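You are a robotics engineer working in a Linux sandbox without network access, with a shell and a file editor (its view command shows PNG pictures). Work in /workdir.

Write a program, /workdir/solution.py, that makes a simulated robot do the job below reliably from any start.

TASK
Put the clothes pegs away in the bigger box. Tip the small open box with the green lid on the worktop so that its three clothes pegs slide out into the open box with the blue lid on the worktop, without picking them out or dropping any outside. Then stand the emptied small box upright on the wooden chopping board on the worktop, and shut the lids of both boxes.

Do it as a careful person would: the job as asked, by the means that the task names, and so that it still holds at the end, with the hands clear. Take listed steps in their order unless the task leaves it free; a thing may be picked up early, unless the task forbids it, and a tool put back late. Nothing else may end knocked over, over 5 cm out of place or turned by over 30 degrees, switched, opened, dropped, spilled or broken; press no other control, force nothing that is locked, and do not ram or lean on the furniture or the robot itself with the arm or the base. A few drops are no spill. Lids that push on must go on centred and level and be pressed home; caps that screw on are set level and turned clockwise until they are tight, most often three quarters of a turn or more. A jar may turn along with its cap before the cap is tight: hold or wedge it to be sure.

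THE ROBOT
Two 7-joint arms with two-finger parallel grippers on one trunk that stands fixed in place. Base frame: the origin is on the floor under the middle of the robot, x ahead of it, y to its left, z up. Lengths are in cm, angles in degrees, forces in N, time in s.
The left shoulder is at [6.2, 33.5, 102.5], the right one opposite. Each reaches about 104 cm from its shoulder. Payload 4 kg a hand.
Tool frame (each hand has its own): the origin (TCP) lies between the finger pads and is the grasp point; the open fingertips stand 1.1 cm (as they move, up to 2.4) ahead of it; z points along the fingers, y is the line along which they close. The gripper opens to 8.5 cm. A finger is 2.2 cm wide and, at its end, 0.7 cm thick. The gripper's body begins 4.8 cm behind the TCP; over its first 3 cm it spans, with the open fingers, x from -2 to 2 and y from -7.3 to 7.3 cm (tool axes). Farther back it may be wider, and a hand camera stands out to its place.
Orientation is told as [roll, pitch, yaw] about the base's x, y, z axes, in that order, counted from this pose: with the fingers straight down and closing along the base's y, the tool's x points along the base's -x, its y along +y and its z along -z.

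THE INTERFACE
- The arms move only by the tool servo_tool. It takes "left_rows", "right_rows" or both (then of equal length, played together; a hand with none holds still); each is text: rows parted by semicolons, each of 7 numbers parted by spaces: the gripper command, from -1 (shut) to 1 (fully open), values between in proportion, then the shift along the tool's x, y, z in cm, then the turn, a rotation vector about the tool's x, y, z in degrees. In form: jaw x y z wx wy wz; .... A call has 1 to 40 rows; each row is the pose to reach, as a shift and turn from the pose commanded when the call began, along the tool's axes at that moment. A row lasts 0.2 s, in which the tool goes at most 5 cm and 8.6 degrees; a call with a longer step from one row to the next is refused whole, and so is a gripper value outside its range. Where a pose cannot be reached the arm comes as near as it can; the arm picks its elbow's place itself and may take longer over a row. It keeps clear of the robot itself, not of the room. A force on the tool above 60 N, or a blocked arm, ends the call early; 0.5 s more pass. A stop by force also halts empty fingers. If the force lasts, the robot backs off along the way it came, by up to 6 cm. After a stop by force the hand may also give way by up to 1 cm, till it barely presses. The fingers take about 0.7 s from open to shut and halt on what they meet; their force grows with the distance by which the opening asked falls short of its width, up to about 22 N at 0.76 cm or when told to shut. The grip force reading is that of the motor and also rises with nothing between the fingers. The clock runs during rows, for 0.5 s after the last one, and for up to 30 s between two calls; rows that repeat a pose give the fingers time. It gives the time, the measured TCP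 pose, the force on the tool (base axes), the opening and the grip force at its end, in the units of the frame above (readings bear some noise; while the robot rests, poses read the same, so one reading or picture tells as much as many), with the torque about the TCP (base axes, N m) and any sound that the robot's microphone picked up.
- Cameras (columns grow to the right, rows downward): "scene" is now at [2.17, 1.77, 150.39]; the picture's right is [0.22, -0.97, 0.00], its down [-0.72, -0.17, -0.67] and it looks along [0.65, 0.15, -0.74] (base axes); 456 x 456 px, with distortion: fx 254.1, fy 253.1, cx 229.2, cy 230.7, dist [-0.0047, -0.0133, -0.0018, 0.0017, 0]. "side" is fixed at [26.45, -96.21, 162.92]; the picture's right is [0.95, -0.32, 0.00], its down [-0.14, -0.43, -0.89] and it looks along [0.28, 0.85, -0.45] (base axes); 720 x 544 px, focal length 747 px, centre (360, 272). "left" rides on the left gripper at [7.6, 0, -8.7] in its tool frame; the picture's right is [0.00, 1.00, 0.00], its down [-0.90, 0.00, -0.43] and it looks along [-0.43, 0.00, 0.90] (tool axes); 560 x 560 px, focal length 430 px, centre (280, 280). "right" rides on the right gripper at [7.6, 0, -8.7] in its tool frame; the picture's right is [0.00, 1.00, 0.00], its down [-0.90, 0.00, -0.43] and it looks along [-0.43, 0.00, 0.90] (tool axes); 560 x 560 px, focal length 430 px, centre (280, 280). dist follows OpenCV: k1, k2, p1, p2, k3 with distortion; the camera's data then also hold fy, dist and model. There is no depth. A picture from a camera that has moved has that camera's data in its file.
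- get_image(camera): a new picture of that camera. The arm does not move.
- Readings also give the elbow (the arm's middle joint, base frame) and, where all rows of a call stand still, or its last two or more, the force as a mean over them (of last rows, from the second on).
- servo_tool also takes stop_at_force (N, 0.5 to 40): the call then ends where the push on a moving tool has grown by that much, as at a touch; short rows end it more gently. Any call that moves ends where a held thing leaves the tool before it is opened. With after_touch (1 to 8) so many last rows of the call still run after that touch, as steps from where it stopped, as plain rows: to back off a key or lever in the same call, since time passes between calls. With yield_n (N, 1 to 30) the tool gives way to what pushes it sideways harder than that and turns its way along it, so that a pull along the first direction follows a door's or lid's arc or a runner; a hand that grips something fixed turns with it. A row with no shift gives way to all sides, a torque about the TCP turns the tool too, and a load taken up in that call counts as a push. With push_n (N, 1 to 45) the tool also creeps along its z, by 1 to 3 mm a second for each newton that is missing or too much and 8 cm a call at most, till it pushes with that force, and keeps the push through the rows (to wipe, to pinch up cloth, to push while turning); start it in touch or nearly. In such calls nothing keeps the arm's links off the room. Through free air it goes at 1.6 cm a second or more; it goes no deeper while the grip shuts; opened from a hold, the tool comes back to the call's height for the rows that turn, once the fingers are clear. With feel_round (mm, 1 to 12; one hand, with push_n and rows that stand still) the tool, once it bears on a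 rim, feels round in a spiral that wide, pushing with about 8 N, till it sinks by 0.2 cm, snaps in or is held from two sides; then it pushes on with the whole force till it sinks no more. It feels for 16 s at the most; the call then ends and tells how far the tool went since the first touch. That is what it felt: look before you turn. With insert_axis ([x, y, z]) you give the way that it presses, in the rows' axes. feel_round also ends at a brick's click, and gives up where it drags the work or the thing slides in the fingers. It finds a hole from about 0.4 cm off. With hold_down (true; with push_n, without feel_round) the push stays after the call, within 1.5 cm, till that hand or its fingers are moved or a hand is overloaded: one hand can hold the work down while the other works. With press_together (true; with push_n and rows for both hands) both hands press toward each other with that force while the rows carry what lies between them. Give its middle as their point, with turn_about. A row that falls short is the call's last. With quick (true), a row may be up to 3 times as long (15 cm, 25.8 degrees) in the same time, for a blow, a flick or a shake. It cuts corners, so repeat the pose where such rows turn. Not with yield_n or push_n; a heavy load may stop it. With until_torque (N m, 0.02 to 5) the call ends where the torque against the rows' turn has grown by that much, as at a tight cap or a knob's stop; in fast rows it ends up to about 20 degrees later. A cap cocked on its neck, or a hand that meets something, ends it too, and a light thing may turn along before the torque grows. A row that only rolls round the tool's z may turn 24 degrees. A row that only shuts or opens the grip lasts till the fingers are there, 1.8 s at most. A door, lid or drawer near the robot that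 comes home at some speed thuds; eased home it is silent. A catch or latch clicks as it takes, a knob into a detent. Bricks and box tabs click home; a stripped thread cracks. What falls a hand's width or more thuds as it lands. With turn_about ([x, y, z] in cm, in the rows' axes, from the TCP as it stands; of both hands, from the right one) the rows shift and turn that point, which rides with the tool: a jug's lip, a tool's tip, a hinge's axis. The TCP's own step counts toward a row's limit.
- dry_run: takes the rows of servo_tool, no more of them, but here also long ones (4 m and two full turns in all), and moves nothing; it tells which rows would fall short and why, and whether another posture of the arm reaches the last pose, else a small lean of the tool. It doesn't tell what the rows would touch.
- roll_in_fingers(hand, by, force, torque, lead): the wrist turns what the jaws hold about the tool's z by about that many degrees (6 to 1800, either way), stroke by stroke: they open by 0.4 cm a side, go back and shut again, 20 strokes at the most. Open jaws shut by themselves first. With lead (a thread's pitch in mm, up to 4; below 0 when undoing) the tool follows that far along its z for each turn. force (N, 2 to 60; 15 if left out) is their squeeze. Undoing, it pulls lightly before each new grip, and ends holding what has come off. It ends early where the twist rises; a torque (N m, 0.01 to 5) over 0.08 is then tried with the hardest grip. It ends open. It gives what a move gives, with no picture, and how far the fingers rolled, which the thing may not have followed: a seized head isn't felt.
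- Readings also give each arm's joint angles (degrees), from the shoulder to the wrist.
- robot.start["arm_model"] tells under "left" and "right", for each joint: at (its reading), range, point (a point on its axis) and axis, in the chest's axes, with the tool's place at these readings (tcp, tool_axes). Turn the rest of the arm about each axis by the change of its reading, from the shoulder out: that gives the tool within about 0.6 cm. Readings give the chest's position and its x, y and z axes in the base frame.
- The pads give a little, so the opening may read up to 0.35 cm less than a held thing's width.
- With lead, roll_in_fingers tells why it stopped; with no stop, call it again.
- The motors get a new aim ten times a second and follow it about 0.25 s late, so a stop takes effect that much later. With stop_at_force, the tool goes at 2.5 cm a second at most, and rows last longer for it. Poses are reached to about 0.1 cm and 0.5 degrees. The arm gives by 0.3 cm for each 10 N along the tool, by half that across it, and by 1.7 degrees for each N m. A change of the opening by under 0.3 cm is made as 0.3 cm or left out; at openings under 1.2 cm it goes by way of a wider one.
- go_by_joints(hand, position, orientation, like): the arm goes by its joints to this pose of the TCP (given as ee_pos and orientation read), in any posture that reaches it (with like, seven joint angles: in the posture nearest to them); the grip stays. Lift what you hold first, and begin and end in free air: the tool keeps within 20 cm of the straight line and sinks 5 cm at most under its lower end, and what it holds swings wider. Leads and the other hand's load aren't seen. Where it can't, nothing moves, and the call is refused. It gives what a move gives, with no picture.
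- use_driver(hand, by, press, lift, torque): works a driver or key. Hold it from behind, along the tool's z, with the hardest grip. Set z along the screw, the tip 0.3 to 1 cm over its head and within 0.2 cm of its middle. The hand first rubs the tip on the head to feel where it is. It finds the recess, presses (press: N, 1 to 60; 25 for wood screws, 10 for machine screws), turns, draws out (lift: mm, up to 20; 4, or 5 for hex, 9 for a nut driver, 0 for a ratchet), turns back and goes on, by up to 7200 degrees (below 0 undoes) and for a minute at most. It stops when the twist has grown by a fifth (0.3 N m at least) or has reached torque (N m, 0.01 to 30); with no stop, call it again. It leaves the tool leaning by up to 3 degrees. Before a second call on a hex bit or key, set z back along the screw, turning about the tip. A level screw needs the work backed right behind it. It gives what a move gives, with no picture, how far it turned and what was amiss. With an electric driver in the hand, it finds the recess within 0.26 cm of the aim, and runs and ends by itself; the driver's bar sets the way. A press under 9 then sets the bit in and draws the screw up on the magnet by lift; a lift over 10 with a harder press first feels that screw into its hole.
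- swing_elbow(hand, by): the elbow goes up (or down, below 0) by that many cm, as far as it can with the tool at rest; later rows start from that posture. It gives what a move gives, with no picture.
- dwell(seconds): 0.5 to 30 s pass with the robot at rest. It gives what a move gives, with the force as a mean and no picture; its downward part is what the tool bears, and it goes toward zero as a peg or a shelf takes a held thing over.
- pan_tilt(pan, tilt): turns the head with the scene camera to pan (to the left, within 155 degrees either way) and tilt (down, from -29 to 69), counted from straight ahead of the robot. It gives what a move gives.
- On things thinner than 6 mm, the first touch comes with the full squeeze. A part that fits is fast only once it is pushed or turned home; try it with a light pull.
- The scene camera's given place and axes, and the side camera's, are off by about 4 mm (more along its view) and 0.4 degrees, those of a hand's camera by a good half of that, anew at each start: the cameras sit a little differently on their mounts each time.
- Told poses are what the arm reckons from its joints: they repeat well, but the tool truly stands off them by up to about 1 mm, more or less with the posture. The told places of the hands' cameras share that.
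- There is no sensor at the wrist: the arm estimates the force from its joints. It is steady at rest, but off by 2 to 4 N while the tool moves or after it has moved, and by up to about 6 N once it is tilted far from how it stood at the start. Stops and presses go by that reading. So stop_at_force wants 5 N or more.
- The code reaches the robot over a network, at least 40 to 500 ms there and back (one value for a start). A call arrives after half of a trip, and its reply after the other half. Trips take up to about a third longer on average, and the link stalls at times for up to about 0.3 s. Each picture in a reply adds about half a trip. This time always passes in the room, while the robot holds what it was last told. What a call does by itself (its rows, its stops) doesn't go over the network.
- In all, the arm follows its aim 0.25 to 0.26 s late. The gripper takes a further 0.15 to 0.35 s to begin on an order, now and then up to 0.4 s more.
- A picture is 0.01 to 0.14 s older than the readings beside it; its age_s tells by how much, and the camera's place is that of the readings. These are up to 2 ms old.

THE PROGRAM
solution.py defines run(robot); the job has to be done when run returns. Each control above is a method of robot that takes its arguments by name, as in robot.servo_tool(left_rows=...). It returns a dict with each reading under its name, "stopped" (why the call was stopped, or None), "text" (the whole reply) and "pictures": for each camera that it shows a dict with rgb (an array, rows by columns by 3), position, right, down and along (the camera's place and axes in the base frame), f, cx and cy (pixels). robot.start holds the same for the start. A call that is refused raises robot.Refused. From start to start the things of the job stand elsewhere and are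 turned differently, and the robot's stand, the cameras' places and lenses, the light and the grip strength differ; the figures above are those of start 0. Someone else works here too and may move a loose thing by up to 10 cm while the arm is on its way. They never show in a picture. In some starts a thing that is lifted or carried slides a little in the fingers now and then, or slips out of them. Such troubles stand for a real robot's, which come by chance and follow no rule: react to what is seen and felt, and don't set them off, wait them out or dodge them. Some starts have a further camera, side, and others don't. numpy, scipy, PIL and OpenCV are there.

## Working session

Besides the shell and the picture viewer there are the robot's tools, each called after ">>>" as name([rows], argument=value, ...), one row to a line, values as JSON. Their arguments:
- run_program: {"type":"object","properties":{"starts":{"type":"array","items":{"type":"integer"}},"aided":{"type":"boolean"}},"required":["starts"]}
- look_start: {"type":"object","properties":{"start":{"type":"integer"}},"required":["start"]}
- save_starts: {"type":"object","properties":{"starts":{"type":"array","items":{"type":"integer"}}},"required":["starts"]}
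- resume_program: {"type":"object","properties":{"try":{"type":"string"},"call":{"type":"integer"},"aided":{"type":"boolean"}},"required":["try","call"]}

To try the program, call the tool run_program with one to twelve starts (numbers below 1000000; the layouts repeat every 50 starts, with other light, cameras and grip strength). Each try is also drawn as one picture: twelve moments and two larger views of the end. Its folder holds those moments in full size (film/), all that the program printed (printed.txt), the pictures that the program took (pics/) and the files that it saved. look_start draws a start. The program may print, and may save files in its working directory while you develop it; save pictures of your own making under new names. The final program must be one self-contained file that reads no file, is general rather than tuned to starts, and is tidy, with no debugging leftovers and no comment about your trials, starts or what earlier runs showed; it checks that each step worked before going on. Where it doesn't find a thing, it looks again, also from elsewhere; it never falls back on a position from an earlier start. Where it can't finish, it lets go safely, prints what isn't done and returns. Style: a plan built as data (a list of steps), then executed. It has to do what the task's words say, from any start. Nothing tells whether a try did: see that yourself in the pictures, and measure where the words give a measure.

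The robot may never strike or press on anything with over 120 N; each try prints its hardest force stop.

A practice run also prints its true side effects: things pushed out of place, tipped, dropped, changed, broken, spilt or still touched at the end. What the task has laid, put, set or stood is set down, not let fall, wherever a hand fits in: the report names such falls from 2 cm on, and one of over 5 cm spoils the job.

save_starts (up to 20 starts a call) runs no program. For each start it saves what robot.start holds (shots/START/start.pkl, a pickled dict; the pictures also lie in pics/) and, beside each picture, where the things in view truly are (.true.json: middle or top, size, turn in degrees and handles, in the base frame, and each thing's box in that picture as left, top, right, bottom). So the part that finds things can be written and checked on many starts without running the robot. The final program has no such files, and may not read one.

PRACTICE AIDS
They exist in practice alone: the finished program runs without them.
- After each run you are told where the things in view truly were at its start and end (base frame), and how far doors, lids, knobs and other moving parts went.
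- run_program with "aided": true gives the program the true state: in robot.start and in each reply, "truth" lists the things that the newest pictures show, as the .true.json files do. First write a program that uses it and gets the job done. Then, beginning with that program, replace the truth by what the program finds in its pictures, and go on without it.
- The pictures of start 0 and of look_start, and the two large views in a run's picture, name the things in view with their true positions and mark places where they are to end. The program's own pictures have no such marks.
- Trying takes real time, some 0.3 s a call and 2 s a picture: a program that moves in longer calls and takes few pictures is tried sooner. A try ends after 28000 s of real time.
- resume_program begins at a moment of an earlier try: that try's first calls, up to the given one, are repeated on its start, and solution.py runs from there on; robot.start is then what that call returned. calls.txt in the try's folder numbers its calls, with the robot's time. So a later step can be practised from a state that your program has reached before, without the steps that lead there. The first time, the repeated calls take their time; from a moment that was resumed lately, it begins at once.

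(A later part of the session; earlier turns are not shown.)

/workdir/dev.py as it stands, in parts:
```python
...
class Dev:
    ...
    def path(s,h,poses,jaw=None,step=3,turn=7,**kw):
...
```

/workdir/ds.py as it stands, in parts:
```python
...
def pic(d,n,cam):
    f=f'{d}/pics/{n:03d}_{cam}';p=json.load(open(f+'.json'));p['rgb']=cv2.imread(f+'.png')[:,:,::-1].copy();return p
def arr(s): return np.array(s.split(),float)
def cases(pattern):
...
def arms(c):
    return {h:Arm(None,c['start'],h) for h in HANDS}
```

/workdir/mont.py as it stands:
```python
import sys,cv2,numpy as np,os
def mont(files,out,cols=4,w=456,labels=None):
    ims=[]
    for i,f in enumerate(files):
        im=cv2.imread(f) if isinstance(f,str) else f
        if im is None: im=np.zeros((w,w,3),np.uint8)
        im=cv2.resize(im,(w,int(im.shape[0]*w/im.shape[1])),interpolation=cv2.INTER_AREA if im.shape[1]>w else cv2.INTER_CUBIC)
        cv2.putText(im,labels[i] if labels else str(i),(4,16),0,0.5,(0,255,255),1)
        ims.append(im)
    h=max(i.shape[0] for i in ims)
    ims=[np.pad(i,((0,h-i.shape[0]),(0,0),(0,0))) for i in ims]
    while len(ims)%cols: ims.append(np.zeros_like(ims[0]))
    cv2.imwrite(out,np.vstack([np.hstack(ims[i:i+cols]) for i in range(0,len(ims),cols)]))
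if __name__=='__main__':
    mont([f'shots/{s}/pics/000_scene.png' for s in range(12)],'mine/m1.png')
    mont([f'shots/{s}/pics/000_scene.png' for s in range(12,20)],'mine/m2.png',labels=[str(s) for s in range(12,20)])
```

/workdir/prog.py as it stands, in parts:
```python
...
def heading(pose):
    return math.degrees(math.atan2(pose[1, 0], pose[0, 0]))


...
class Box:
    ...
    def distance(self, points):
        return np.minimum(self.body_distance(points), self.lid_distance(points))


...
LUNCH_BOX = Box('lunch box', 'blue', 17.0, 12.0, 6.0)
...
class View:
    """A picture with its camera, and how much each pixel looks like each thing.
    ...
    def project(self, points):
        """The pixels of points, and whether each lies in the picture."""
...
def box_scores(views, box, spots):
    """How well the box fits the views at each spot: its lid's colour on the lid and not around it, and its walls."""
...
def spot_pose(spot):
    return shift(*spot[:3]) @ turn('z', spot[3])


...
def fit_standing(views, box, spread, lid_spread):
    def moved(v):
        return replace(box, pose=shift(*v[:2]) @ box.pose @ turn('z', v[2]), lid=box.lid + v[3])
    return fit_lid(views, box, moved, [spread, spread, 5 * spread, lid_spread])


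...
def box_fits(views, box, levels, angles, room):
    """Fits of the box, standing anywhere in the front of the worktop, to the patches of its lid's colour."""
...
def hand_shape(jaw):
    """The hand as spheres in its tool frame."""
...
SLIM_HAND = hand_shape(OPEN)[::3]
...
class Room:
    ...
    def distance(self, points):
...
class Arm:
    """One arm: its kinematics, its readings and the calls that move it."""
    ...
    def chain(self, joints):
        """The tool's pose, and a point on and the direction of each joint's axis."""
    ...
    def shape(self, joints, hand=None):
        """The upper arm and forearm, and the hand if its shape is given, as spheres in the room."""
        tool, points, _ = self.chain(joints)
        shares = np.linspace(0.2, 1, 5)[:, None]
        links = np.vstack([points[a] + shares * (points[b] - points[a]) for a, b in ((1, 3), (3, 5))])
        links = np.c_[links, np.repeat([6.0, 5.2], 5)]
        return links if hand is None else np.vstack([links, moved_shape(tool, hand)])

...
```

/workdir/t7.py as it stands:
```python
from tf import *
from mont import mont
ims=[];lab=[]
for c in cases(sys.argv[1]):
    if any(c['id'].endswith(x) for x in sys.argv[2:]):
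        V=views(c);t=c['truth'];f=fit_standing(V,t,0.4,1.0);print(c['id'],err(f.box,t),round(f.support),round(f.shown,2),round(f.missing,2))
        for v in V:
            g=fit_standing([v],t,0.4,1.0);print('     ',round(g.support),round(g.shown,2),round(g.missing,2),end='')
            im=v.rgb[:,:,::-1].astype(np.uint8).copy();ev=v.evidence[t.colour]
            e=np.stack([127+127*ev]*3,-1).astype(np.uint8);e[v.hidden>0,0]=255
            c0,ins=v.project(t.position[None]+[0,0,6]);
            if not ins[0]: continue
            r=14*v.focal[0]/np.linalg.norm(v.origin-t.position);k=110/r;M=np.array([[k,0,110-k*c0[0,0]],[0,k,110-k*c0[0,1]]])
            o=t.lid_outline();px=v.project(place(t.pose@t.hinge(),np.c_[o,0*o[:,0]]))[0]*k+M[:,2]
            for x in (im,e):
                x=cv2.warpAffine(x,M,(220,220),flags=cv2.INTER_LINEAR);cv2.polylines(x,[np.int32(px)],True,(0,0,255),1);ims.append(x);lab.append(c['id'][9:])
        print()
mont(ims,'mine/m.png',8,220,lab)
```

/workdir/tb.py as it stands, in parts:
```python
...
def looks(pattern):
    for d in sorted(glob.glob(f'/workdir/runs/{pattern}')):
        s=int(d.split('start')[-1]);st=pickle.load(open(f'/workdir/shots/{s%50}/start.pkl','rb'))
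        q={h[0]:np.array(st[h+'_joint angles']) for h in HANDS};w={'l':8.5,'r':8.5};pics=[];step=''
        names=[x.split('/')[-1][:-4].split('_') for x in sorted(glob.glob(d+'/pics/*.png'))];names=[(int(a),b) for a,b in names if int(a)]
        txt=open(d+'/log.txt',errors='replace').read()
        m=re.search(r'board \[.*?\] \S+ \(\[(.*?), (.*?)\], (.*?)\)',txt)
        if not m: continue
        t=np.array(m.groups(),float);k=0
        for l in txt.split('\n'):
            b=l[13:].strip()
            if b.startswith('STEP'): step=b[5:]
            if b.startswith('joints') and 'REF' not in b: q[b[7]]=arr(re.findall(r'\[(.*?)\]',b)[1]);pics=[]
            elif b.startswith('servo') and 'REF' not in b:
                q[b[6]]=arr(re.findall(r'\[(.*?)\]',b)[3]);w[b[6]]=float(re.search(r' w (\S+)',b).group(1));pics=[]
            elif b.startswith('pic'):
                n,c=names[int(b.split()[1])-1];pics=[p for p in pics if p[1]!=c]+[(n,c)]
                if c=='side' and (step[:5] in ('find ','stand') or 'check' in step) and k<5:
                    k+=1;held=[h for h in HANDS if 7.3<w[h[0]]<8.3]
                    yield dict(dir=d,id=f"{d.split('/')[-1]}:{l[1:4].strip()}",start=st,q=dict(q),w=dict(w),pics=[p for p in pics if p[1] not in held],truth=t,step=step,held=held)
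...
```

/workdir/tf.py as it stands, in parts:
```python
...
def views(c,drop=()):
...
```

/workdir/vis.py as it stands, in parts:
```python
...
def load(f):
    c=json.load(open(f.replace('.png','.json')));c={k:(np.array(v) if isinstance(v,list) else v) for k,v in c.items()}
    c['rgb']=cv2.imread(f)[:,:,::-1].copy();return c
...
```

```bash
cd /workdir; sed -E 's/ +/ /g' runs/015_start10/log.txt | grep -av "  pic\|] pic" | sed -n '/STEP stand/,/blue lid/p' | cut -c1-175; echo; sed -E 's/ +/ /g' runs/015_start15/log.txt | awk '/^\[ 9[0-9]|^\[10[0-9]/' | grep -av "] pic" | cut -c1-190
```

```text
[ 66 119.9] STEP stand the small box on the board
[ 69 119.9] board [55.6 37.4] 75 ([54.6, 37.0], -105.0) edge 33.75
[ 70 119.9] grip [-0.3 0. -0.5] [ 0.6 -0.2 0. ] [ 0.1 -0.2 -0. ] pegs [[48.0, -23.7, 93.5], [46.1, -24.3, 93.5], [45.0, -24.8, 92.9]]
[ 71 130.7] servo l 35 j-1.0 [53.5 34.4 98.4] err [-0.4 0. -0.2] F [-0.6 -0.9 -1.8] w 8.0 [ 50.3 34.9 22.4 113.9 -113.6 -60.9 39.1] dq 1 
[ 71 130.7] carry to board c0.9 1.5s
[ 75 130.7] grip [-0.4 0. -0.4] [0.6 0.7 0. ] [0. 0.1 0. ] pegs [[48.0, -23.7, 93.5], [46.1, -24.3, 93.5], [45.0, -24.8, 92.9]]
[ 76 133.0] servo l 2 j-1.0 [54. 34.4 96.3] err [0.1 0. 0. ] F [-1.5 -0.8 -1.6] w 8.0 [ 50.2 38.6 22.4 113.9 -112.5 -59.7 35.6] dq 0 
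[ 77 135.6] servo l 8 j-1.0 [53.9 34.3 95.5] err [ 0. -0. 0.3] F [-2.4 -1.1 -0.5] w 8.0 [ 50.2 39.9 22.3 114.1 -112.2 -59.4 34.2] dq 1 {'stop_at_force': 8} stopped in row 8 (l
[ 78 137.1] servo l 3 j1.0 [53.9 34.3 95.5] err [0. 0. 0.] F [-2.5 -0.9 -1. ] w 8.51 [ 50.2 39.9 22.3 114.1 -112.2 -59.4 34.2] dq 0 
[ 79 139.5] servo l 9 j1.0 [ 51.1 29.5 103.5] err [-0. -0. -0.] F [-2.6 1.7 -2.9] w 8.51 [ 55.8 30.2 19.1 109.1 -119.4 -72.6 45.6] dq 1 
[ 83 139.5] locate True small [55.4 37.2 93.4] -120.1 lid 115.8 ERR [-0.1 0.1] -0.1 lid 0.9 tilt 0 0.6s
[ 83 139.5] STEP shut the small box
[ 84 143.8] joints l [54.9 13.5 99.2] [ 46.5 19.2 6.7 112.2 -118.5 -37.8 41.3] dq 1 
[ 85 146.5] joints l [ 48.9 -5.2 109.2] [ 38.6 8. -4.3 115.6 -115.4 -2.5 34.6] dq 2 
[ 86 149.1] joints l [ 31.4 -15.3 125.9] [ 36.7 -3.3 -9.6 119.2 -117.2 32.3 32.7] dq 8 
[ 87 151.5] joints l [ 48. 7.7 136.1] [ 7.4 -5.9 9.6 105.3 -87.6 62.2 58.3] dq 2 
[ 88 153.8] joints l [ 42. 38. 133.1] [-22.6 -8.9 27.7 91.7 -57.9 91.5 83.9] dq 3 
[ 89 156.7] joints r [ 60.1 -20.1 113.1] [-17.4 13.8 -11.4 96.8 -53. 50.9 78.7] dq 0 
[ 90 159.6] joints r [ 57.5 5.7 101.9] [-10. 36.5 -48.8 101.8 -43. 10. 68.3] dq 5 
[ 91 162.5] joints r [ 46.4 22.2 108.9] [ -2. 57.8 -83.9 107.3 -41.3 -30. 65.4] dq 2 
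[ 92 164.2] joints r [ 56.4 22.2 106.8] [ -2.3 59.5 -73.6 93.3 -41.9 -13. 70.1] dq 4 
[ 92 164.2] way reach the green lid right c0.4 yaw 69 pitch 18 0.5s
[ 96 164.2] locate True small [55.6 37.1 93.4] -120.3 lid 114.2 ERR [ 0.1 -0. ] -0.3 lid -0.7 tilt 0 0.3s
[ 97 166.9] servo r 3 j-0.3 [ 58. 26.6 105.5] err [-0. 0. 0.] F [-0.7 1.4 -0.8] w 3.01 [ 5.3 60.9 -68.4 85.7 -41.8 -11.8 70.4] dq 1 
[ 98 169.2] servo r 7 j-0.3 [ 59.3 30.2 104.1] err [-0.1 0. -0.1] F [-0.1 2.3 0. ] w 3.01 [ 11. 62.7 -64.2 78.7 -42.3 -9.6 70.4] dq 1 {'stop_at_force': 10} 
[ 99 170.8] servo r 3 j-1.0 [ 59.4 30.1 104.2] err [ 0. -0.1 0.1] F [-0.1 2.9 0.7] w 0.56 [ 11. 62.5 -64. 78.7 -42.5 -9.5 70.3] dq 0 
[100 176.0] servo r 23 j-1.0 [ 52.3 34.4 102. ] err [-0. 0.1 -0. ] F [-0.1 2.2 0.7] w 0.56 [ 43.8 52.5 -32.6 88.5 -32.8 -49.5 102. ] dq 1 
[101 178.0] servo r 3 j-0.6 [ 52.3 34.4 102. ] err [ 0. -0. 0.] F [-0.2 2. 0.6] w 1.89 [ 43.7 52.4 -32.6 88.5 -32.7 -49.5 101.9] dq 0 
[102 179.5] servo r 4 j-0.6 [ 48. 30.3 103.2] err [-0. -0.1 0. ] F [ 0.8 2.5 -0.6] w 1.89 [ 43.4 46.5 -33.6 100.3 -33.3 -55.3 97.9] dq 1 
[106 179.5] locate True small [55.3 37.3 93.4] -118.7 lid 37.0 ERR [-0.4 0.1] 1.3 lid 2.0 tilt 0 1.6s
[107 185.6] joints r [ 62.7 12.9 102.2] [ 24.8 35.6 -25.4 100.3 -42.1 -25. 100.6] dq 3 
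[108 188.1] joints r [ 67.3 -7.5 104.7] [ 10.8 23.3 -9.8 100.5 -46.5 8.4 96.5] dq 1 
[109 190.5] joints r [ 62.7 -24.1 111.5] [ -6.9 11.9 0.5 100.8 -53.9 39.9 96.7] dq 1 
[110 192.7] joints r [ 55.1 -33.2 122.8] [-20.1 1.7 9. 96.3 -56.3 65.8 90.6] dq 4 
[111 194.8] joints r [ 42. -38. 133.1] [-25.7 -8.7 25.1 91.7 -58.4 91.9 84. ] dq 0 
[112 197.0] joints l [ 54. 39.1 113.2] [ -6.4 13.6 22.8 82.4 -32.7 78.2 78. ] dq 2 
[113 199.5] servo l 3 j-1.0 [ 53.9 39.1 113.2] err [-0. 0. 0.] F [-2.8 -2. -2.1] w 0.0 [ -6.3 13.5 22.8 82.5 -32.7 78.2 78. ] dq 0 
[113 199.5] way reach the green lid left c0.0 yaw -45 pitch 62 1.1s
[117 199.5] locate True small [55.6 37.3 93.4] -120.2 lid 36.5 ERR [-0.1 0.1] -0.2 lid 1.5 tilt 0 1.5s
[117 199.5] SETBACK the lunch box is no longer where it was
[117 199.5] STEP shut the small box
[118 204.3] joints l [ 54.1 39.1 113.1] [ -6.4 13.8 22.8 82.3 -32.8 78.1 78. ] dq 2 
[118 204.3] way reach the green lid left c0.0 yaw -45 pitch 62 0.9s
[122 204.3] locate True small [55.7 37.3 93.4] -120.1 lid 36.7 ERR [-0. 0.1] -0.1 lid 1.7 tilt 0 1.3s
[123 208.5] servo l 5 j-1.0 [ 55.9 37.4 106.8] err [ 0. -0.1 0. ] F [-2.4 0.5 -2. ] w 0.0 [ -5. 16.8 20.8 90.1 -34.9 67.6 81.2] dq 0 
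[124 212.0] servo l 14 j-1.0 [ 53.1 39.1 102. ] err [0. 0.1 0. ] F [ 0.1 0.6 -0.1] w 0.0 [ -8.7 16.8 20.2 99.5 -37.6 61.6 90.6] dq 1 {'stop_at_force': 14} 
[125 214.5] servo l 16 j-1.0 [ 53. 39.2 101. ] err [0.2 0. 2.1] F [-1.5 -0.3 0.9] w 0.0 [ -9.2 17.1 19.8 101.1 -38.6 59.7 92.1] dq 3 {'stop_at_force': 9} stopped in row 9 (lef
[126 215.7] servo l 3 j-1.0 [ 52. 40.1 107.6] err [-0. -0. -0.] F [-1.8 -0.9 -3.3] w 0.0 [ -9.7 12.9 20.9 93.7 -34.1 69.6 85.8] dq 1 
[127 217.9] joints l [ 42. 38. 133.1] [-25.5 -8.6 25.4 91.6 -58.4 92.2 84.1] dq 0 
[131 217.9] locate True small [55.7 37.3 93.4] -120.3 lid 2.7 ERR [0.1 0.1] -0.3 lid 2.7 tilt 0 1.3s
[131 217.9] STEP shut the lunch box
[135 217.9] locate True lunch [ 48. -23.4 92. ] 127.6 lid 109.7 ERR [0.1 0.1] -0.4 lid 0.1 tilt 0 0.6s
[136 225.4] joints r [ 35. -34.9 115.4] [-31.5 -7.3 2.1 100.2 -27.7 89.1 94.7] dq 2 
[137 227.0] servo r 3 j-1.0 [ 35. -34.9 115.4] err [0. 0. 0.] F [1. 0. 0.7] w 0.0 [-31.5 -7.3 2.1 100.1 -27.7 89.1 94.6] dq 0 
[137 227.0] way reach the blue lid right c0.0 yaw 60 pitch 62 1.1s

[ 90 177.1] servo l 3 j-1.0 [ 49.6 35. 112. ] err [-0. 0.1 0.1] F [-0.7 0.7 1.4] w 0.0 [ -2.1 11.2 24.8 87.7 147.1 -81.7 -88.8] dq 0 
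[ 90 177.1] way reach the green lid left c0.0 yaw -60 pitch 62 1.2s
[ 94 177.1] locate True small [52.2 31.6 93.1] 57.3 lid 35.0 ERR [ 0.2 -0. ] -0.7 lid 0.3 tilt 0 1.3s
[ 95 182.3] servo l 5 j-1.0 [ 50.9 32.8 105.5] err [-0. -0.1 -0. ] F [-1.1 0.9 2.6] w 0.0 [ 0. 14. 23.2 96.4 144.6 -70.6 -85.4] dq 0 
[ 96 185.7] servo l 13 j-1.0 [ 53.6 31.2 101.6] err [-0. 0. 0.1] F [-1.3 0.8 3.3] w 0.0 [ 1.1 18.8 21.9 97.8 140.9 -64.7 -83.7] dq 1 {'stop_at_force': 14} 
[ 97 187.9] servo l 16 j-1.0 [ 53.7 31.2 101. ] err [-0.1 0.2 2.5] F [-0.7 0.2 4.5] w 0.0 [ 1. 19.1 21.8 98.5 140.4 -63.7 -82.8] dq 3 {'stop_at_force': 9} stopped in row 7 (left hand): the f
[ 98 189.3] servo l 3 j-1.0 [ 53. 32.4 107.7] err [0.1 0. 0. ] F [-1. 0.4 0.6] w 0.0 [ 1.1 15.6 23.7 90.1 144.8 -74.1 -89.4] dq 1 
[ 99 191.4] joints l [ 42. 38. 133.1] [-23.7 -8.7 26.7 91.3 122. -91.9 -96.3] dq 2 
[103 191.4] locate True small [52.1 31.7 93.1] 57.5 lid 1.0 ERR [0. 0.1] -0.5 lid 1.0 tilt 0 1.4s
[103 191.4] SETBACK the green lid has not shut
[103 191.4] STEP shut the small box
[104 197.7] joints l [ 52.1 33.4 109.1] [ 0.6 14.4 25.2 89.2 145. -77. -88.5] dq 0 
[104 197.7] way reach the green lid left c0.0 yaw -60 pitch 62 0.9s
[108 197.7] locate True small [52.1 31.7 93.1] 57.7 lid 1.0 ERR [0. 0.1] -0.3 lid 1.0 tilt 0 1.4s
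[109 203.1] servo l 5 j-1.0 [ 53.3 31.4 102.8] err [-0. 0. 0.] F [-1.4 1.7 1.7] w 0.0 [ 2.2 18.1 23.6 96.4 141.8 -67. -84.4] dq 0 
```

```bash
cd /workdir; ls runs/015_start10/ runs/015_start10/film; cat > /tmp/v.py <<'E'
import sys; sys.path.insert(0,'/workdir')
from mont import mont
import glob
g=[x for x in sorted(glob.glob('runs/015_start10/pics/*.png')) if 'side' in x or 'scene' in x]
g=[x for x in g if 95<int(x.split('/')[-1][:3])<150][:8]
mont(g,'mine/a.png',w=450,labels=[x.split('/')[-1] for x in g])
E
python3 /tmp/v.py
cat > /tmp/c.py <<'E'
import sys; sys.path.insert(0,'/workdir')
from tf import *
st=pickle.load(open('shots/10/start.pkl','rb'));a=Arm(None,st,'right')
L=replace(LUNCH_BOX,pose=spot_pose([45.8,-26.3,92,131]))
Q=[arr(re.findall(r'\[(.*?)\]',l[13:])[1 if 'joints' in l else 3]) for l in open('runs/015_start10/log.txt',errors='replace') if ('joints r' in l or 'servo r' in l) and 40<int(l[1:4])<113]
for p,q in zip(Q,Q[1:]):
    o=[]
    for s in np.linspace(0,1,6):
        sh=a.shape(p+s*(q-p),SLIM_HAND);d=L.distance(sh[:,:3])-sh[:,3];o.append('%.1f(%d)'%(d.min(),d.argmin()))
    print(q,a.chain(q)[1][3],*o)
E
python3 /tmp/c.py
```

```text
runs/015_start10/:
calls.txt
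film
film.png
log.txt
pics
printed.txt
solution.py

runs/015_start10/film:
00_0s.png
01_26s.png
02_47s.png
03_66s.png
04_84s.png
05_102s.png
06_120s.png
07_140s.png
08_176s.png
09_204s.png
10_227s.png
11_252s.png
[-10.   36.5 -48.8 101.8 -43.   10.   68.3] [ 30.1 -38.  136.6] 15.4(11) 13.1(17) 11.8(17) 12.0(17) 13.1(17) 13.0(7)
[ -2.   57.8 -83.9 107.3 -41.3 -30.   65.4] [ 41.2 -35.3 125.4] 13.0(7) 12.2(1) 10.3(2) 8.4(2) 6.5(2) 4.6(2)
[ -2.3  59.5 -73.6  93.3 -41.9 -13.   70.1] [ 41.9 -35.4 124.3] 4.6(2) 4.4(2) 4.3(2) 4.2(2) 4.0(2) 3.9(2)
[  5.3  60.9 -68.4  85.7 -41.8 -11.8  70.4] [ 42.4 -30.6 123.4] 3.9(2) 3.6(2) 3.3(2) 3.1(2) 2.8(2) 2.4(2)
[ 11.   62.7 -64.2  78.7 -42.3  -9.6  70.4] [ 42.6 -26.8 122.3] 2.4(2) 2.1(2) 1.7(2) 1.4(2) 1.1(2) 0.9(2)
[ 11.   62.5 -64.   78.7 -42.5  -9.5  70.3] [ 42.5 -26.8 122.4] 0.9(2) 0.9(2) 0.9(2) 0.9(2) 0.9(2) 0.9(2)
[ 43.8  52.5 -32.6  88.5 -32.8 -49.5 102. ] [ 30.4 -10.5 128.3] 0.9(2) 1.8(2) 3.4(2) 5.5(2) 7.8(2) 10.1(2)
[ 43.7  52.4 -32.6  88.5 -32.7 -49.5 101.9] [ 30.4 -10.6 128.4] 10.1(2) 10.1(2) 10.1(2) 10.1(2) 10.1(2) 10.1(2)
[ 43.4  46.5 -33.6 100.3 -33.3 -55.3  97.9] [ 28.4 -12.7 131.7] 10.1(2) 10.3(2) 10.6(2) 10.9(2) 11.2(1) 11.4(1)
[ 24.8  35.6 -25.4 100.3 -42.1 -25.  100.6] [ 28.3 -23.4 136.8] 11.4(1) 11.3(1) 11.4(1) 11.5(1) 11.8(1) 12.3(1)
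[ 10.8  23.3  -9.8 100.5 -46.5   8.4  96.5] [ 22.4 -30.4 141.1] 12.3(1) 12.8(1) 13.5(1) 14.2(1) 14.9(1) 15.5(21)
[ -6.9  11.9   0.5 100.8 -53.9  39.9  96.7] [ 14.6 -34.6 143.6] 15.5(21) 14.3(21) 13.5(21) 13.0(20) 13.0(20) 13.5(18)
[-20.1   1.7   9.   96.3 -56.3  65.8  90.6] [  7.1 -34.  144.5] 13.5(18) 14.4(11) 14.0(17) 13.8(17) 14.2(17) 15.1(17)
[-25.7  -8.7  25.1  91.7 -58.4  91.9  84. ] [  0.2 -30.9 144.1] 15.1(17) 16.5(17) 18.1(19) 19.2(18) 20.7(18) 21.6(0)
```

View /workdir/mine/a.png

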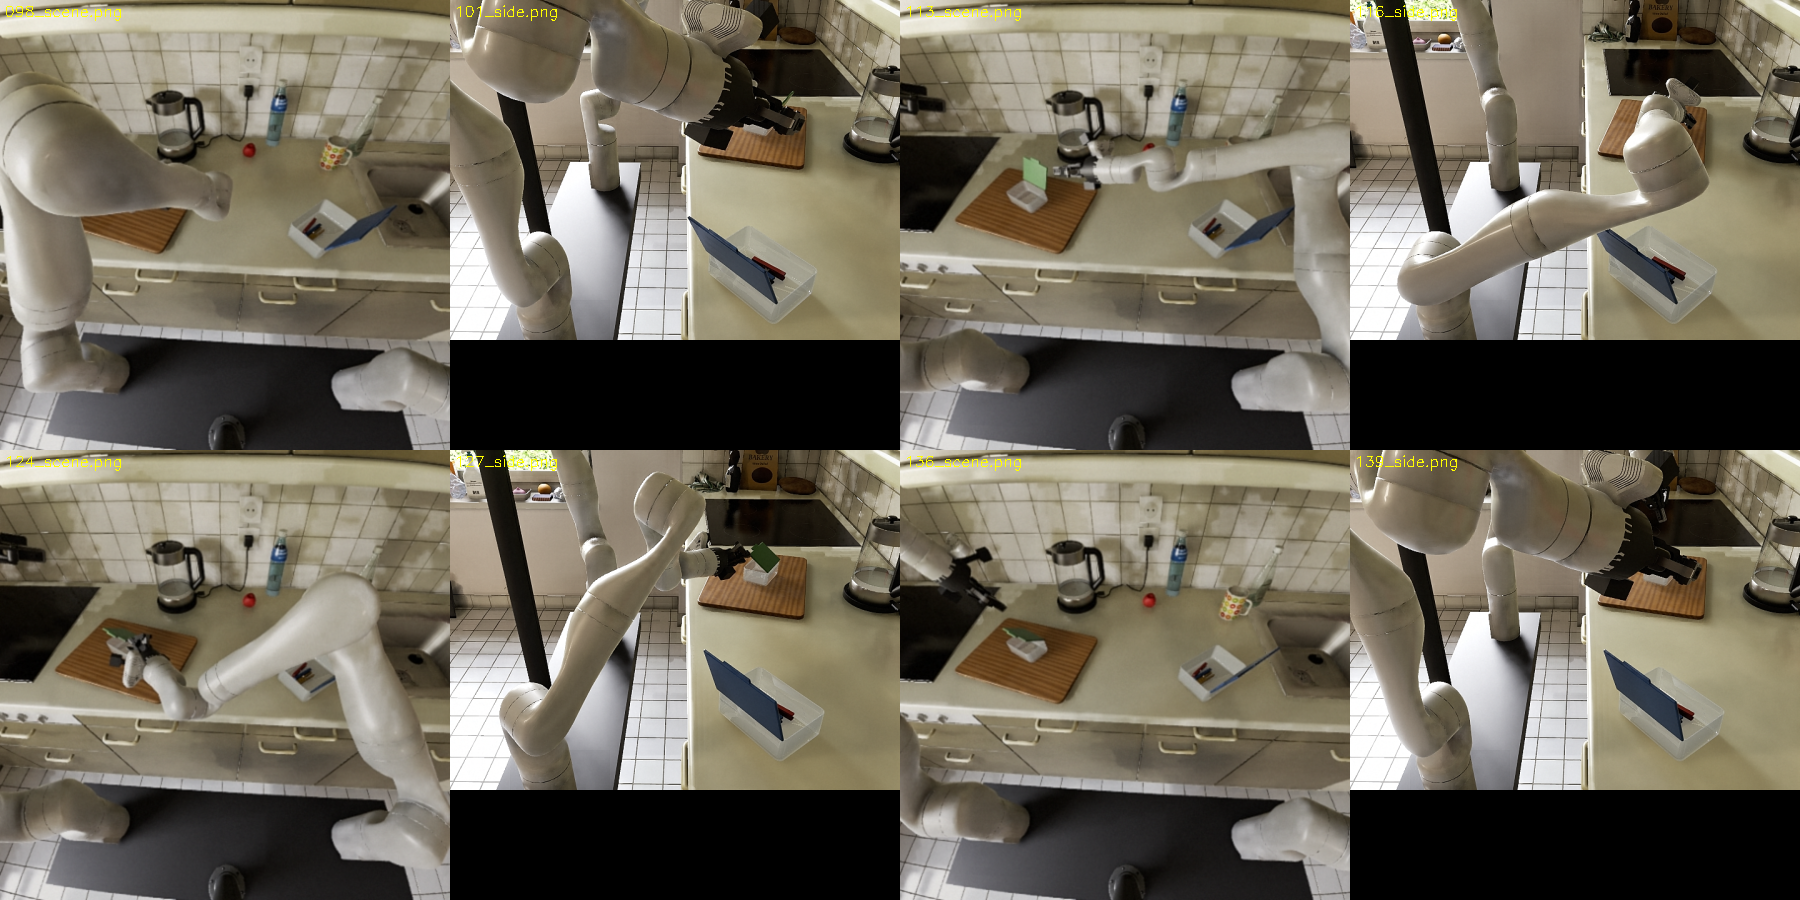

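```bash
cd /workdir; cat > /tmp/c.py <<'E'
import sys; sys.path.insert(0,'/workdir')
from tf import *
from mont import mont
ims=[]
for c in cases('015_start10'):
    if c['id'].split(':')[1] in ('83','96','106'):
        A=arms(c)
        for n,cam in c['pics']:
            if cam not in ('side','scene'): continue
            v=View(pic(c['dir'],n,cam),np.zeros((0,4)));k=900/v.size[0];im=cv2.resize(v.rgb[:,:,::-1].astype(np.uint8),None,fx=k,fy=k,interpolation=cv2.INTER_CUBIC)
            for h,a in A.items():
                q=c['q'][h[0]];P=a.chain(q)[1]
                for x,y,z,r in a.shape(q,hand_shape(1)[:9]):
                    p=np.array([x,y,z]);d=(p-v.origin)@v.axes[2]
                    if d<8: continue
                    e=p-v.origin;u=np.cross(e,[0,0,1]);u/=np.linalg.norm(u);w=np.cross(e,u);w/=np.linalg.norm(w)
                    t=np.linspace(0,6.28,30)[:,None];px=v.project(p+r*(np.cos(t)*u+np.sin(t)*w))[0]*k
                    cv2.polylines(im,[np.int32(px)],True,(0,0,255),1)
                for p in P: cv2.circle(im,np.int32(v.project(p[None])[0][0]*k).tolist(),3,(0,255,0),-1)
            ims.append(im[:680])
print(A['right'].points,A['right'].axes)
mont(ims[2:6],'mine/a.png',2,900)
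E
python3 /tmp/c.py
```

```text
[[  6.  -33.   89.6]
 [  6.5 -33.  102.5]
 [  6.9 -36.1 123.3]
 [  6.3 -38.6 144.2]
 [ 22.3 -27.4 151.4]
 [ 30.6 -21.9 155. ]
 [ 30.6 -21.9 138.3]] [[ 0.   0.   1. ]
 [-1.   0.1  0. ]
 [ 0.   0.1 -1. ]
 [-0.6  0.8  0.1]
 [-0.8 -0.5 -0.3]
 [-0.5  0.8  0. ]
 [ 0.  -0.   1. ]]
```

View /workdir/mine/a.png

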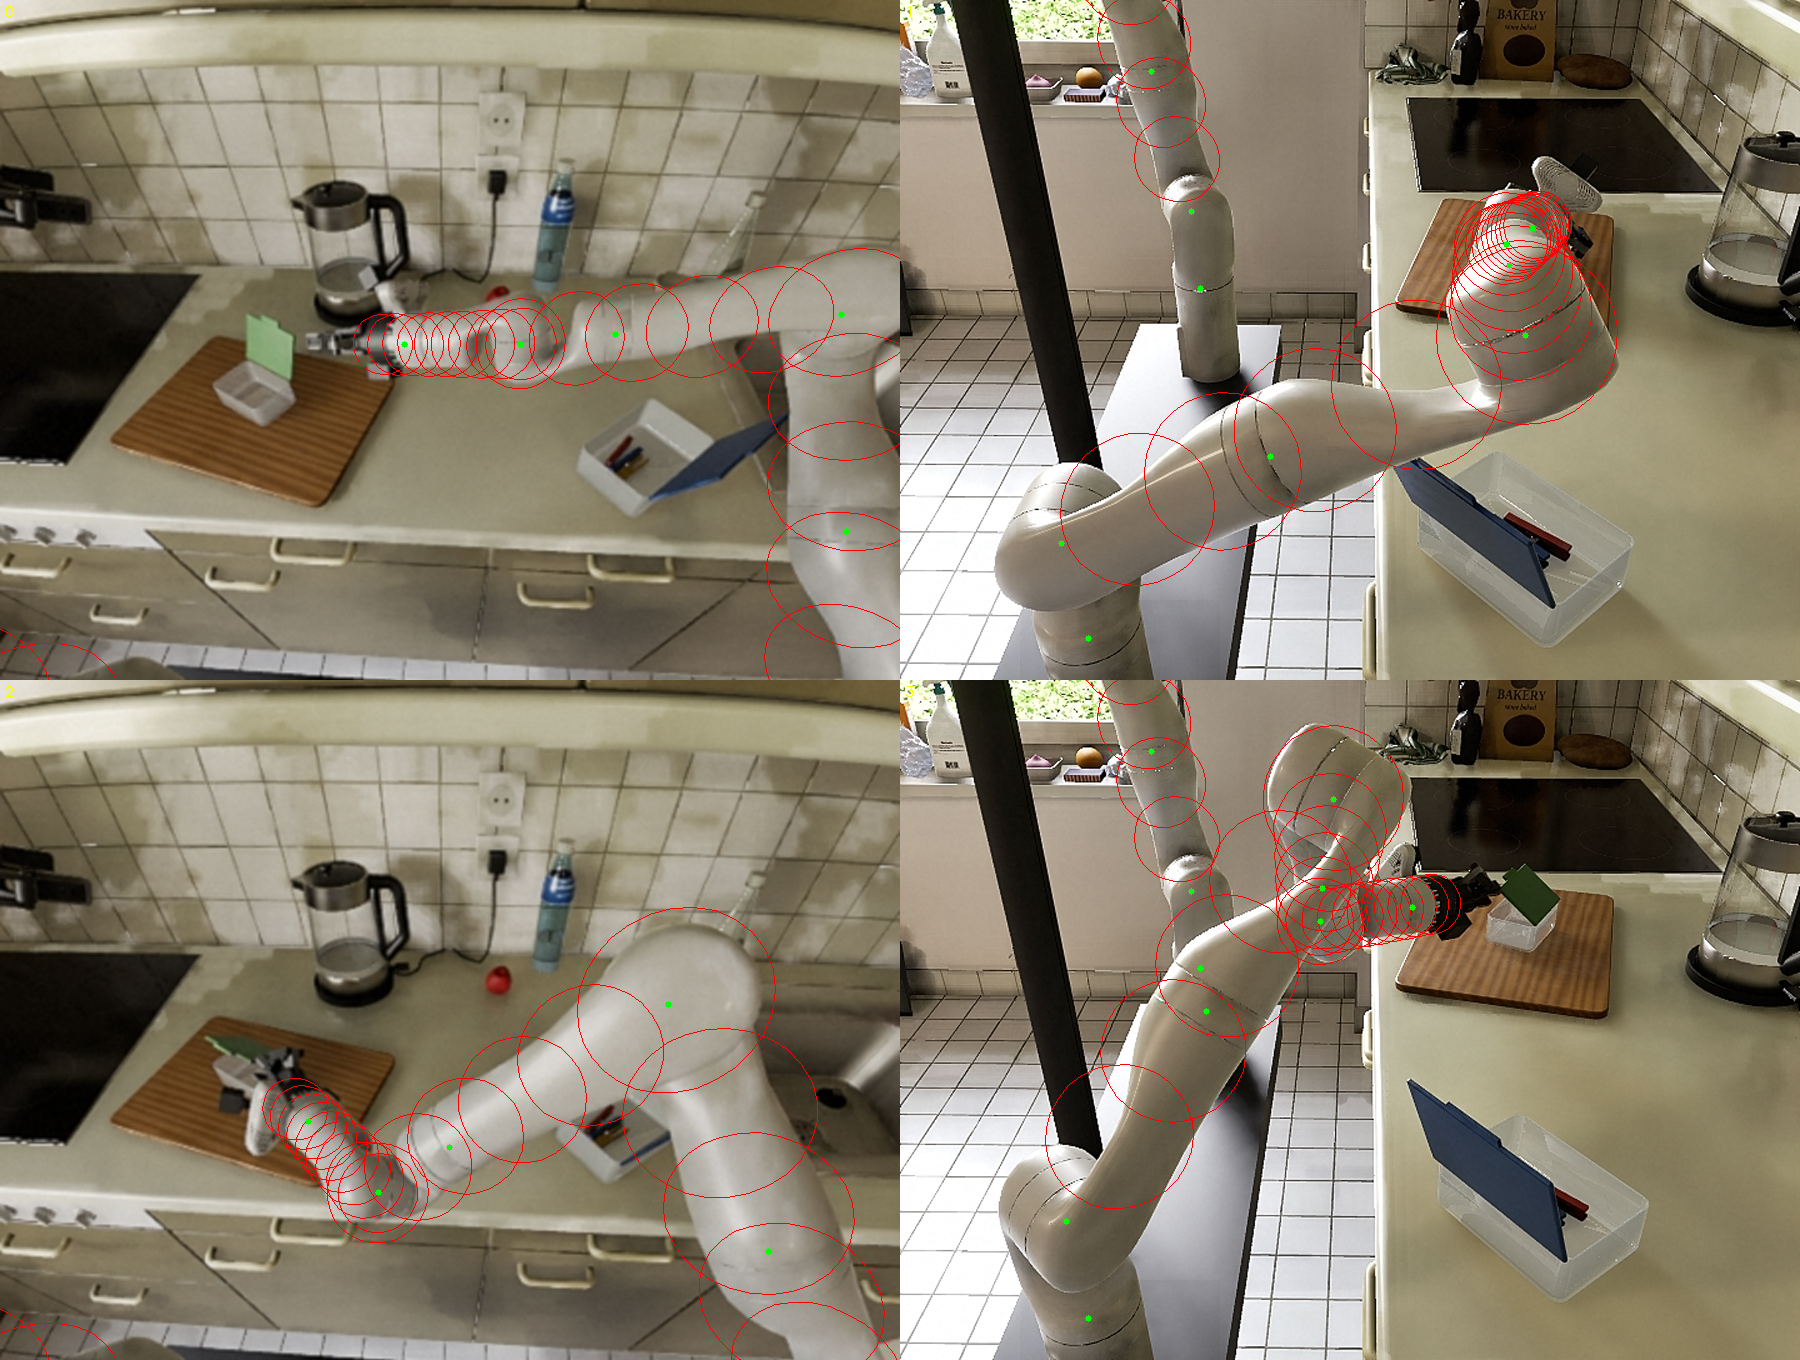

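```bash
cd /workdir; sed -E 's/ +/ /g' runs/015_start12/log.txt | grep -av "] pic" | sed -n '/STEP tip/,/^\[ 57/p' | cut -c1-175; cat > /tmp/v.py <<'E'
import sys; sys.path.insert(0,'/workdir')
from mont import mont
import glob
g=sorted(glob.glob('runs/015_start17/pics/*.png'))[4:8]+sorted(glob.glob('runs/015_start15/pics/*.png'))[4:8]
mont(g,'mine/a.png',w=450,labels=[x.split('/')[-1] for x in g])
E
python3 /tmp/v.py
```

```text
[ 29 50.3] STEP tip the pegs into the lunch box
[ 30 50.3] grip [-0.3 -0. -0. ] [ 0.2 -0.4 -0. ] [-0.1 -0.1 0.3] pegs [[47.2, 1.9, 92.9], [47.2, -0.1, 92.9], [47.2, -2.1, 92.9]]
[ 31 61.4] servo r 31 j-1.0 [ 40.2 -36.4 101. ] err [0.1 0. 0.1] F [1.5 2.7 0.1] w 8.0 [ 74.5 -58.3 98. 125. -13.6 43.9 100.2] dq 1 
[ 31 61.4] carry reach over the lunch box c5.0 (1, 60, 4, 1.6) 2.9s
[ 34 61.4] locate True lunch [ 46.5 -34.3 92. ] -30.6 lid 115.0 ERR [-0.1 -0.3] -0.6 lid -0.0 tilt 0 0.2s
[ 35 61.4] grip [-0.4 -0. -0.1] [ 0.5 -0.4 0. ] [ 0. -0.1 0.1] pegs [[40.9, -32.9, 99.9], [42.5, -33.9, 99.9], [44.2, -35.0, 99.8]]
[ 36 66.4] servo r 18 j-1.0 [ 40.7 -36.4 104.2] err [0. 0. 0.1] F [ 0.3 5.1 -4.3] w 8.0 [ 95.3 -55.2 122.5 105.5 -28.5 78.4 46.5] dq 0 
[ 37 73.2] servo r 31 j-1.0 [ 44.2 -38.4 104.3] err [-0. -0.1 -0.1] F [ 1.8 6.7 -1.7] w 8.0 [102.2 -64.9 135.9 102.4 -43. 87.3 10.2] dq 1 
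[ 38 78.6] servo r 24 j-1.0 [ 40. -36.3 100.9] err [-0.1 -0. 0.1] F [ 0.3 2.9 -0.6] w 8.0 [ 73.9 -57.4 98. 125.8 -14.4 43. 100.6] dq 0 
[ 39 78.6] grip [-0.4 0. 0. ] [ 0.4 -0.1 0. ] [-0. -0.2 0.2] pegs [[52.8, -38.0, 93.5], [51.3, -37.3, 93.5], [49.6, -36.6, 93.5]]
[ 39 78.6] peg share 0.000
[ 39 78.6] STEP stand the small box on the board
[ 42 78.6] board [49.4 44.4] -5 ([48.9, 44.5], -5.0) edge 33.375
[ 43 78.6] grip [-0.4 0. 0. ] [ 0.3 -0. 0. ] [-0. -0.2 0.2] pegs [[52.8, -38.0, 93.5], [51.3, -37.3, 93.5], [49.6, -36.6, 93.5]]
[ 44 78.6] grip [-0.4 0. 0. ] [0.3 0. 0. ] [-0. -0.2 0.2] pegs [[52.8, -38.0, 93.5], [51.3, -37.3, 93.5], [49.6, -36.6, 93.5]]
[ 45 120.1] servo r 38 j-1.0 [ 50.4 -11.9 97. ] err [0. 0.1 0.1] F [2.1 1.3 1.1] w 8.0 [ 25.9 32.1 -34.8 139.1 -61.1 -74.4 21.6] dq 2 
[ 45 120.1] carry to board c1.3 1.8s
[ 46 121.1] servo r 2 j-1.0 [ 50.3 -11.9 94.7] err [-0. 0.1 0. ] F [1.9 1.8 0. ] w 8.0 [ 28.4 37.7 -32.9 140.1 -59. -79.7 16.8] dq None 
[ 47 123.3] servo r 8 j-1.0 [ 50.4 -12.1 94.2] err [ 0.1 -0.1 0.5] F [-0.6 0.7 1. ] w 8.0 [ 28. 39.1 -33.1 140.4 -58.1 -81. 16.1] dq 1 {'stop_at_force': 8} stopped in row 8 (r
[ 48 124.7] servo r 3 j1.0 [ 50.4 -12.1 94.2] err [0. 0. 0.] F [-0.5 0.8 0.6] w 8.53 [ 28. 39.1 -33.1 140.4 -58.1 -81. 16.1] dq 0 
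[ 49 127.0] servo r 9 j1.0 [ 44.9 -12.1 102.2] err [-0.1 0.1 0. ] F [1.6 0.8 1.6] w 8.53 [ 30.1 20.2 -41. 140.8 -76.2 -72.5 27.9] dq None 
[ 49 127.0] SETBACK the hand that had the small box cannot reach the board
[ 49 127.0] STEP stand the small box on the board
[ 53 127.0] board [49.4 44.4] -5 ([48.9, 44.5], -5.0) edge 33.375
[ 57 127.0] locate True small [ 53.5 -12.2 92.2] 0.1 lid 115.2 ERR [-0.1 -0.1] 0.1 lid 0.2 tilt 0 0.6s
```

View /workdir/mine/a.png

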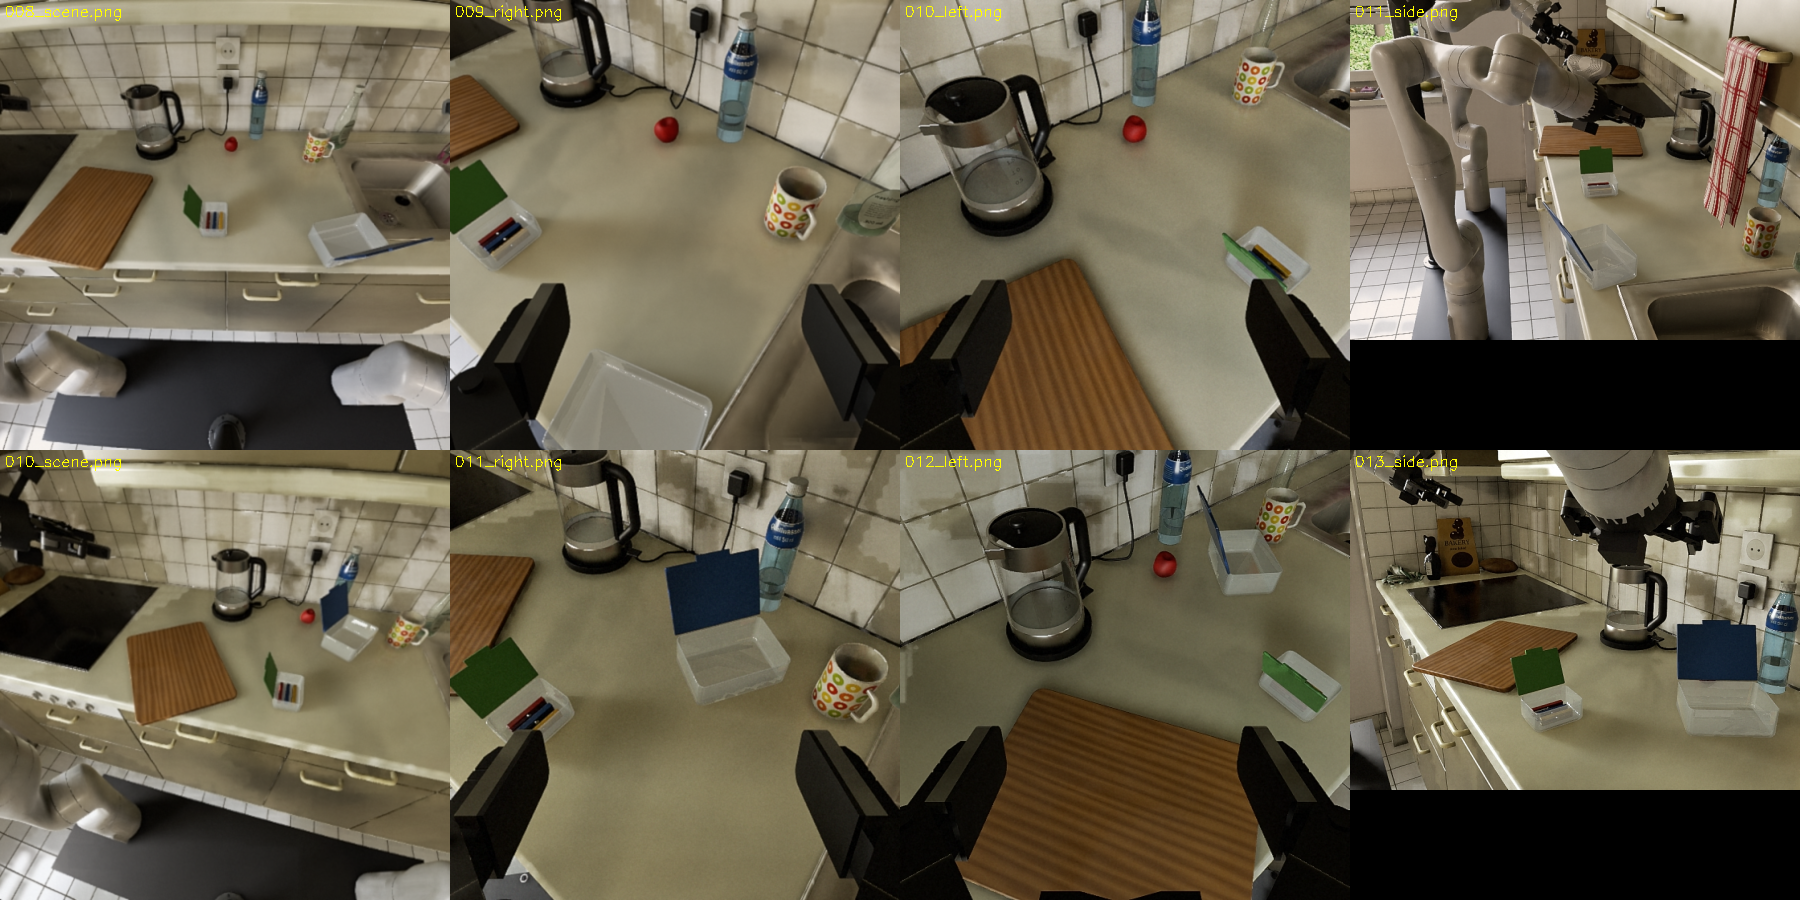

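```bash
cd /workdir; cat > /tmp/c.py <<'E'
import sys; sys.path.insert(0,'/workdir')
from tf import *
for c in cases('015_start15'):
    if c['id'].endswith(':11') and c['kind'] is LUNCH_BOX:
        V=views(c);t=c['truth']
        for f in box_fits(V,LUNCH_BOX,(92,),(115,),c['edge'])+[fit_standing(V,t,0.4,1)]:
            print(f.box.position,heading(f.box.pose),f.box.lid,f.support,f.shown,f.missing,box_scores(V,f.box,np.array([[*f.box.position,heading(f.box.pose)]])))
            for v in V: g=fit_standing([v],f.box,.1,.1);print('    ',round(g.support),round(g.shown,2),round(g.missing,2))
        print(box_scores(V,t,np.array([[*t.position,heading(t.pose)]])))
E
python3 /tmp/c.py; python3 t7.py 015_start15 :11
```

```text
[ 79.6 -26.4  92. ] -34.20273409784448 118.092449450131 146.91922072087064 2.3343399360017303 0.04378560768740578 [1.7]
     51 0.48 0.02
     47 0.9 0.0
     36 0.05 0.0
     29 0.87 0.03
[ 76.3 -24.2  92. ] -33.21539557815422 115.34296567543826 344.3772395046933 2.519338865659707 0.0 [2.4]
     101 0.52 0.0
     100 0.91 0.0
     55 0.07 0.0
     85 1.01 0.0
[2.4]
015_start15:11 [ 0.1 -0.2  0.3  0. ] 344 2.52 0.0
      103 0.51 0.0      100 0.91 0.0      54 0.07 0.0      89 1.0 0.0
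015_start15:11 [ 0.1 -0.1 -0.6  0. ] 246 2.56 0.0
      69 0.32 0.0      70 0.94 0.0      58 0.33 0.0      75 0.96 0.0
```

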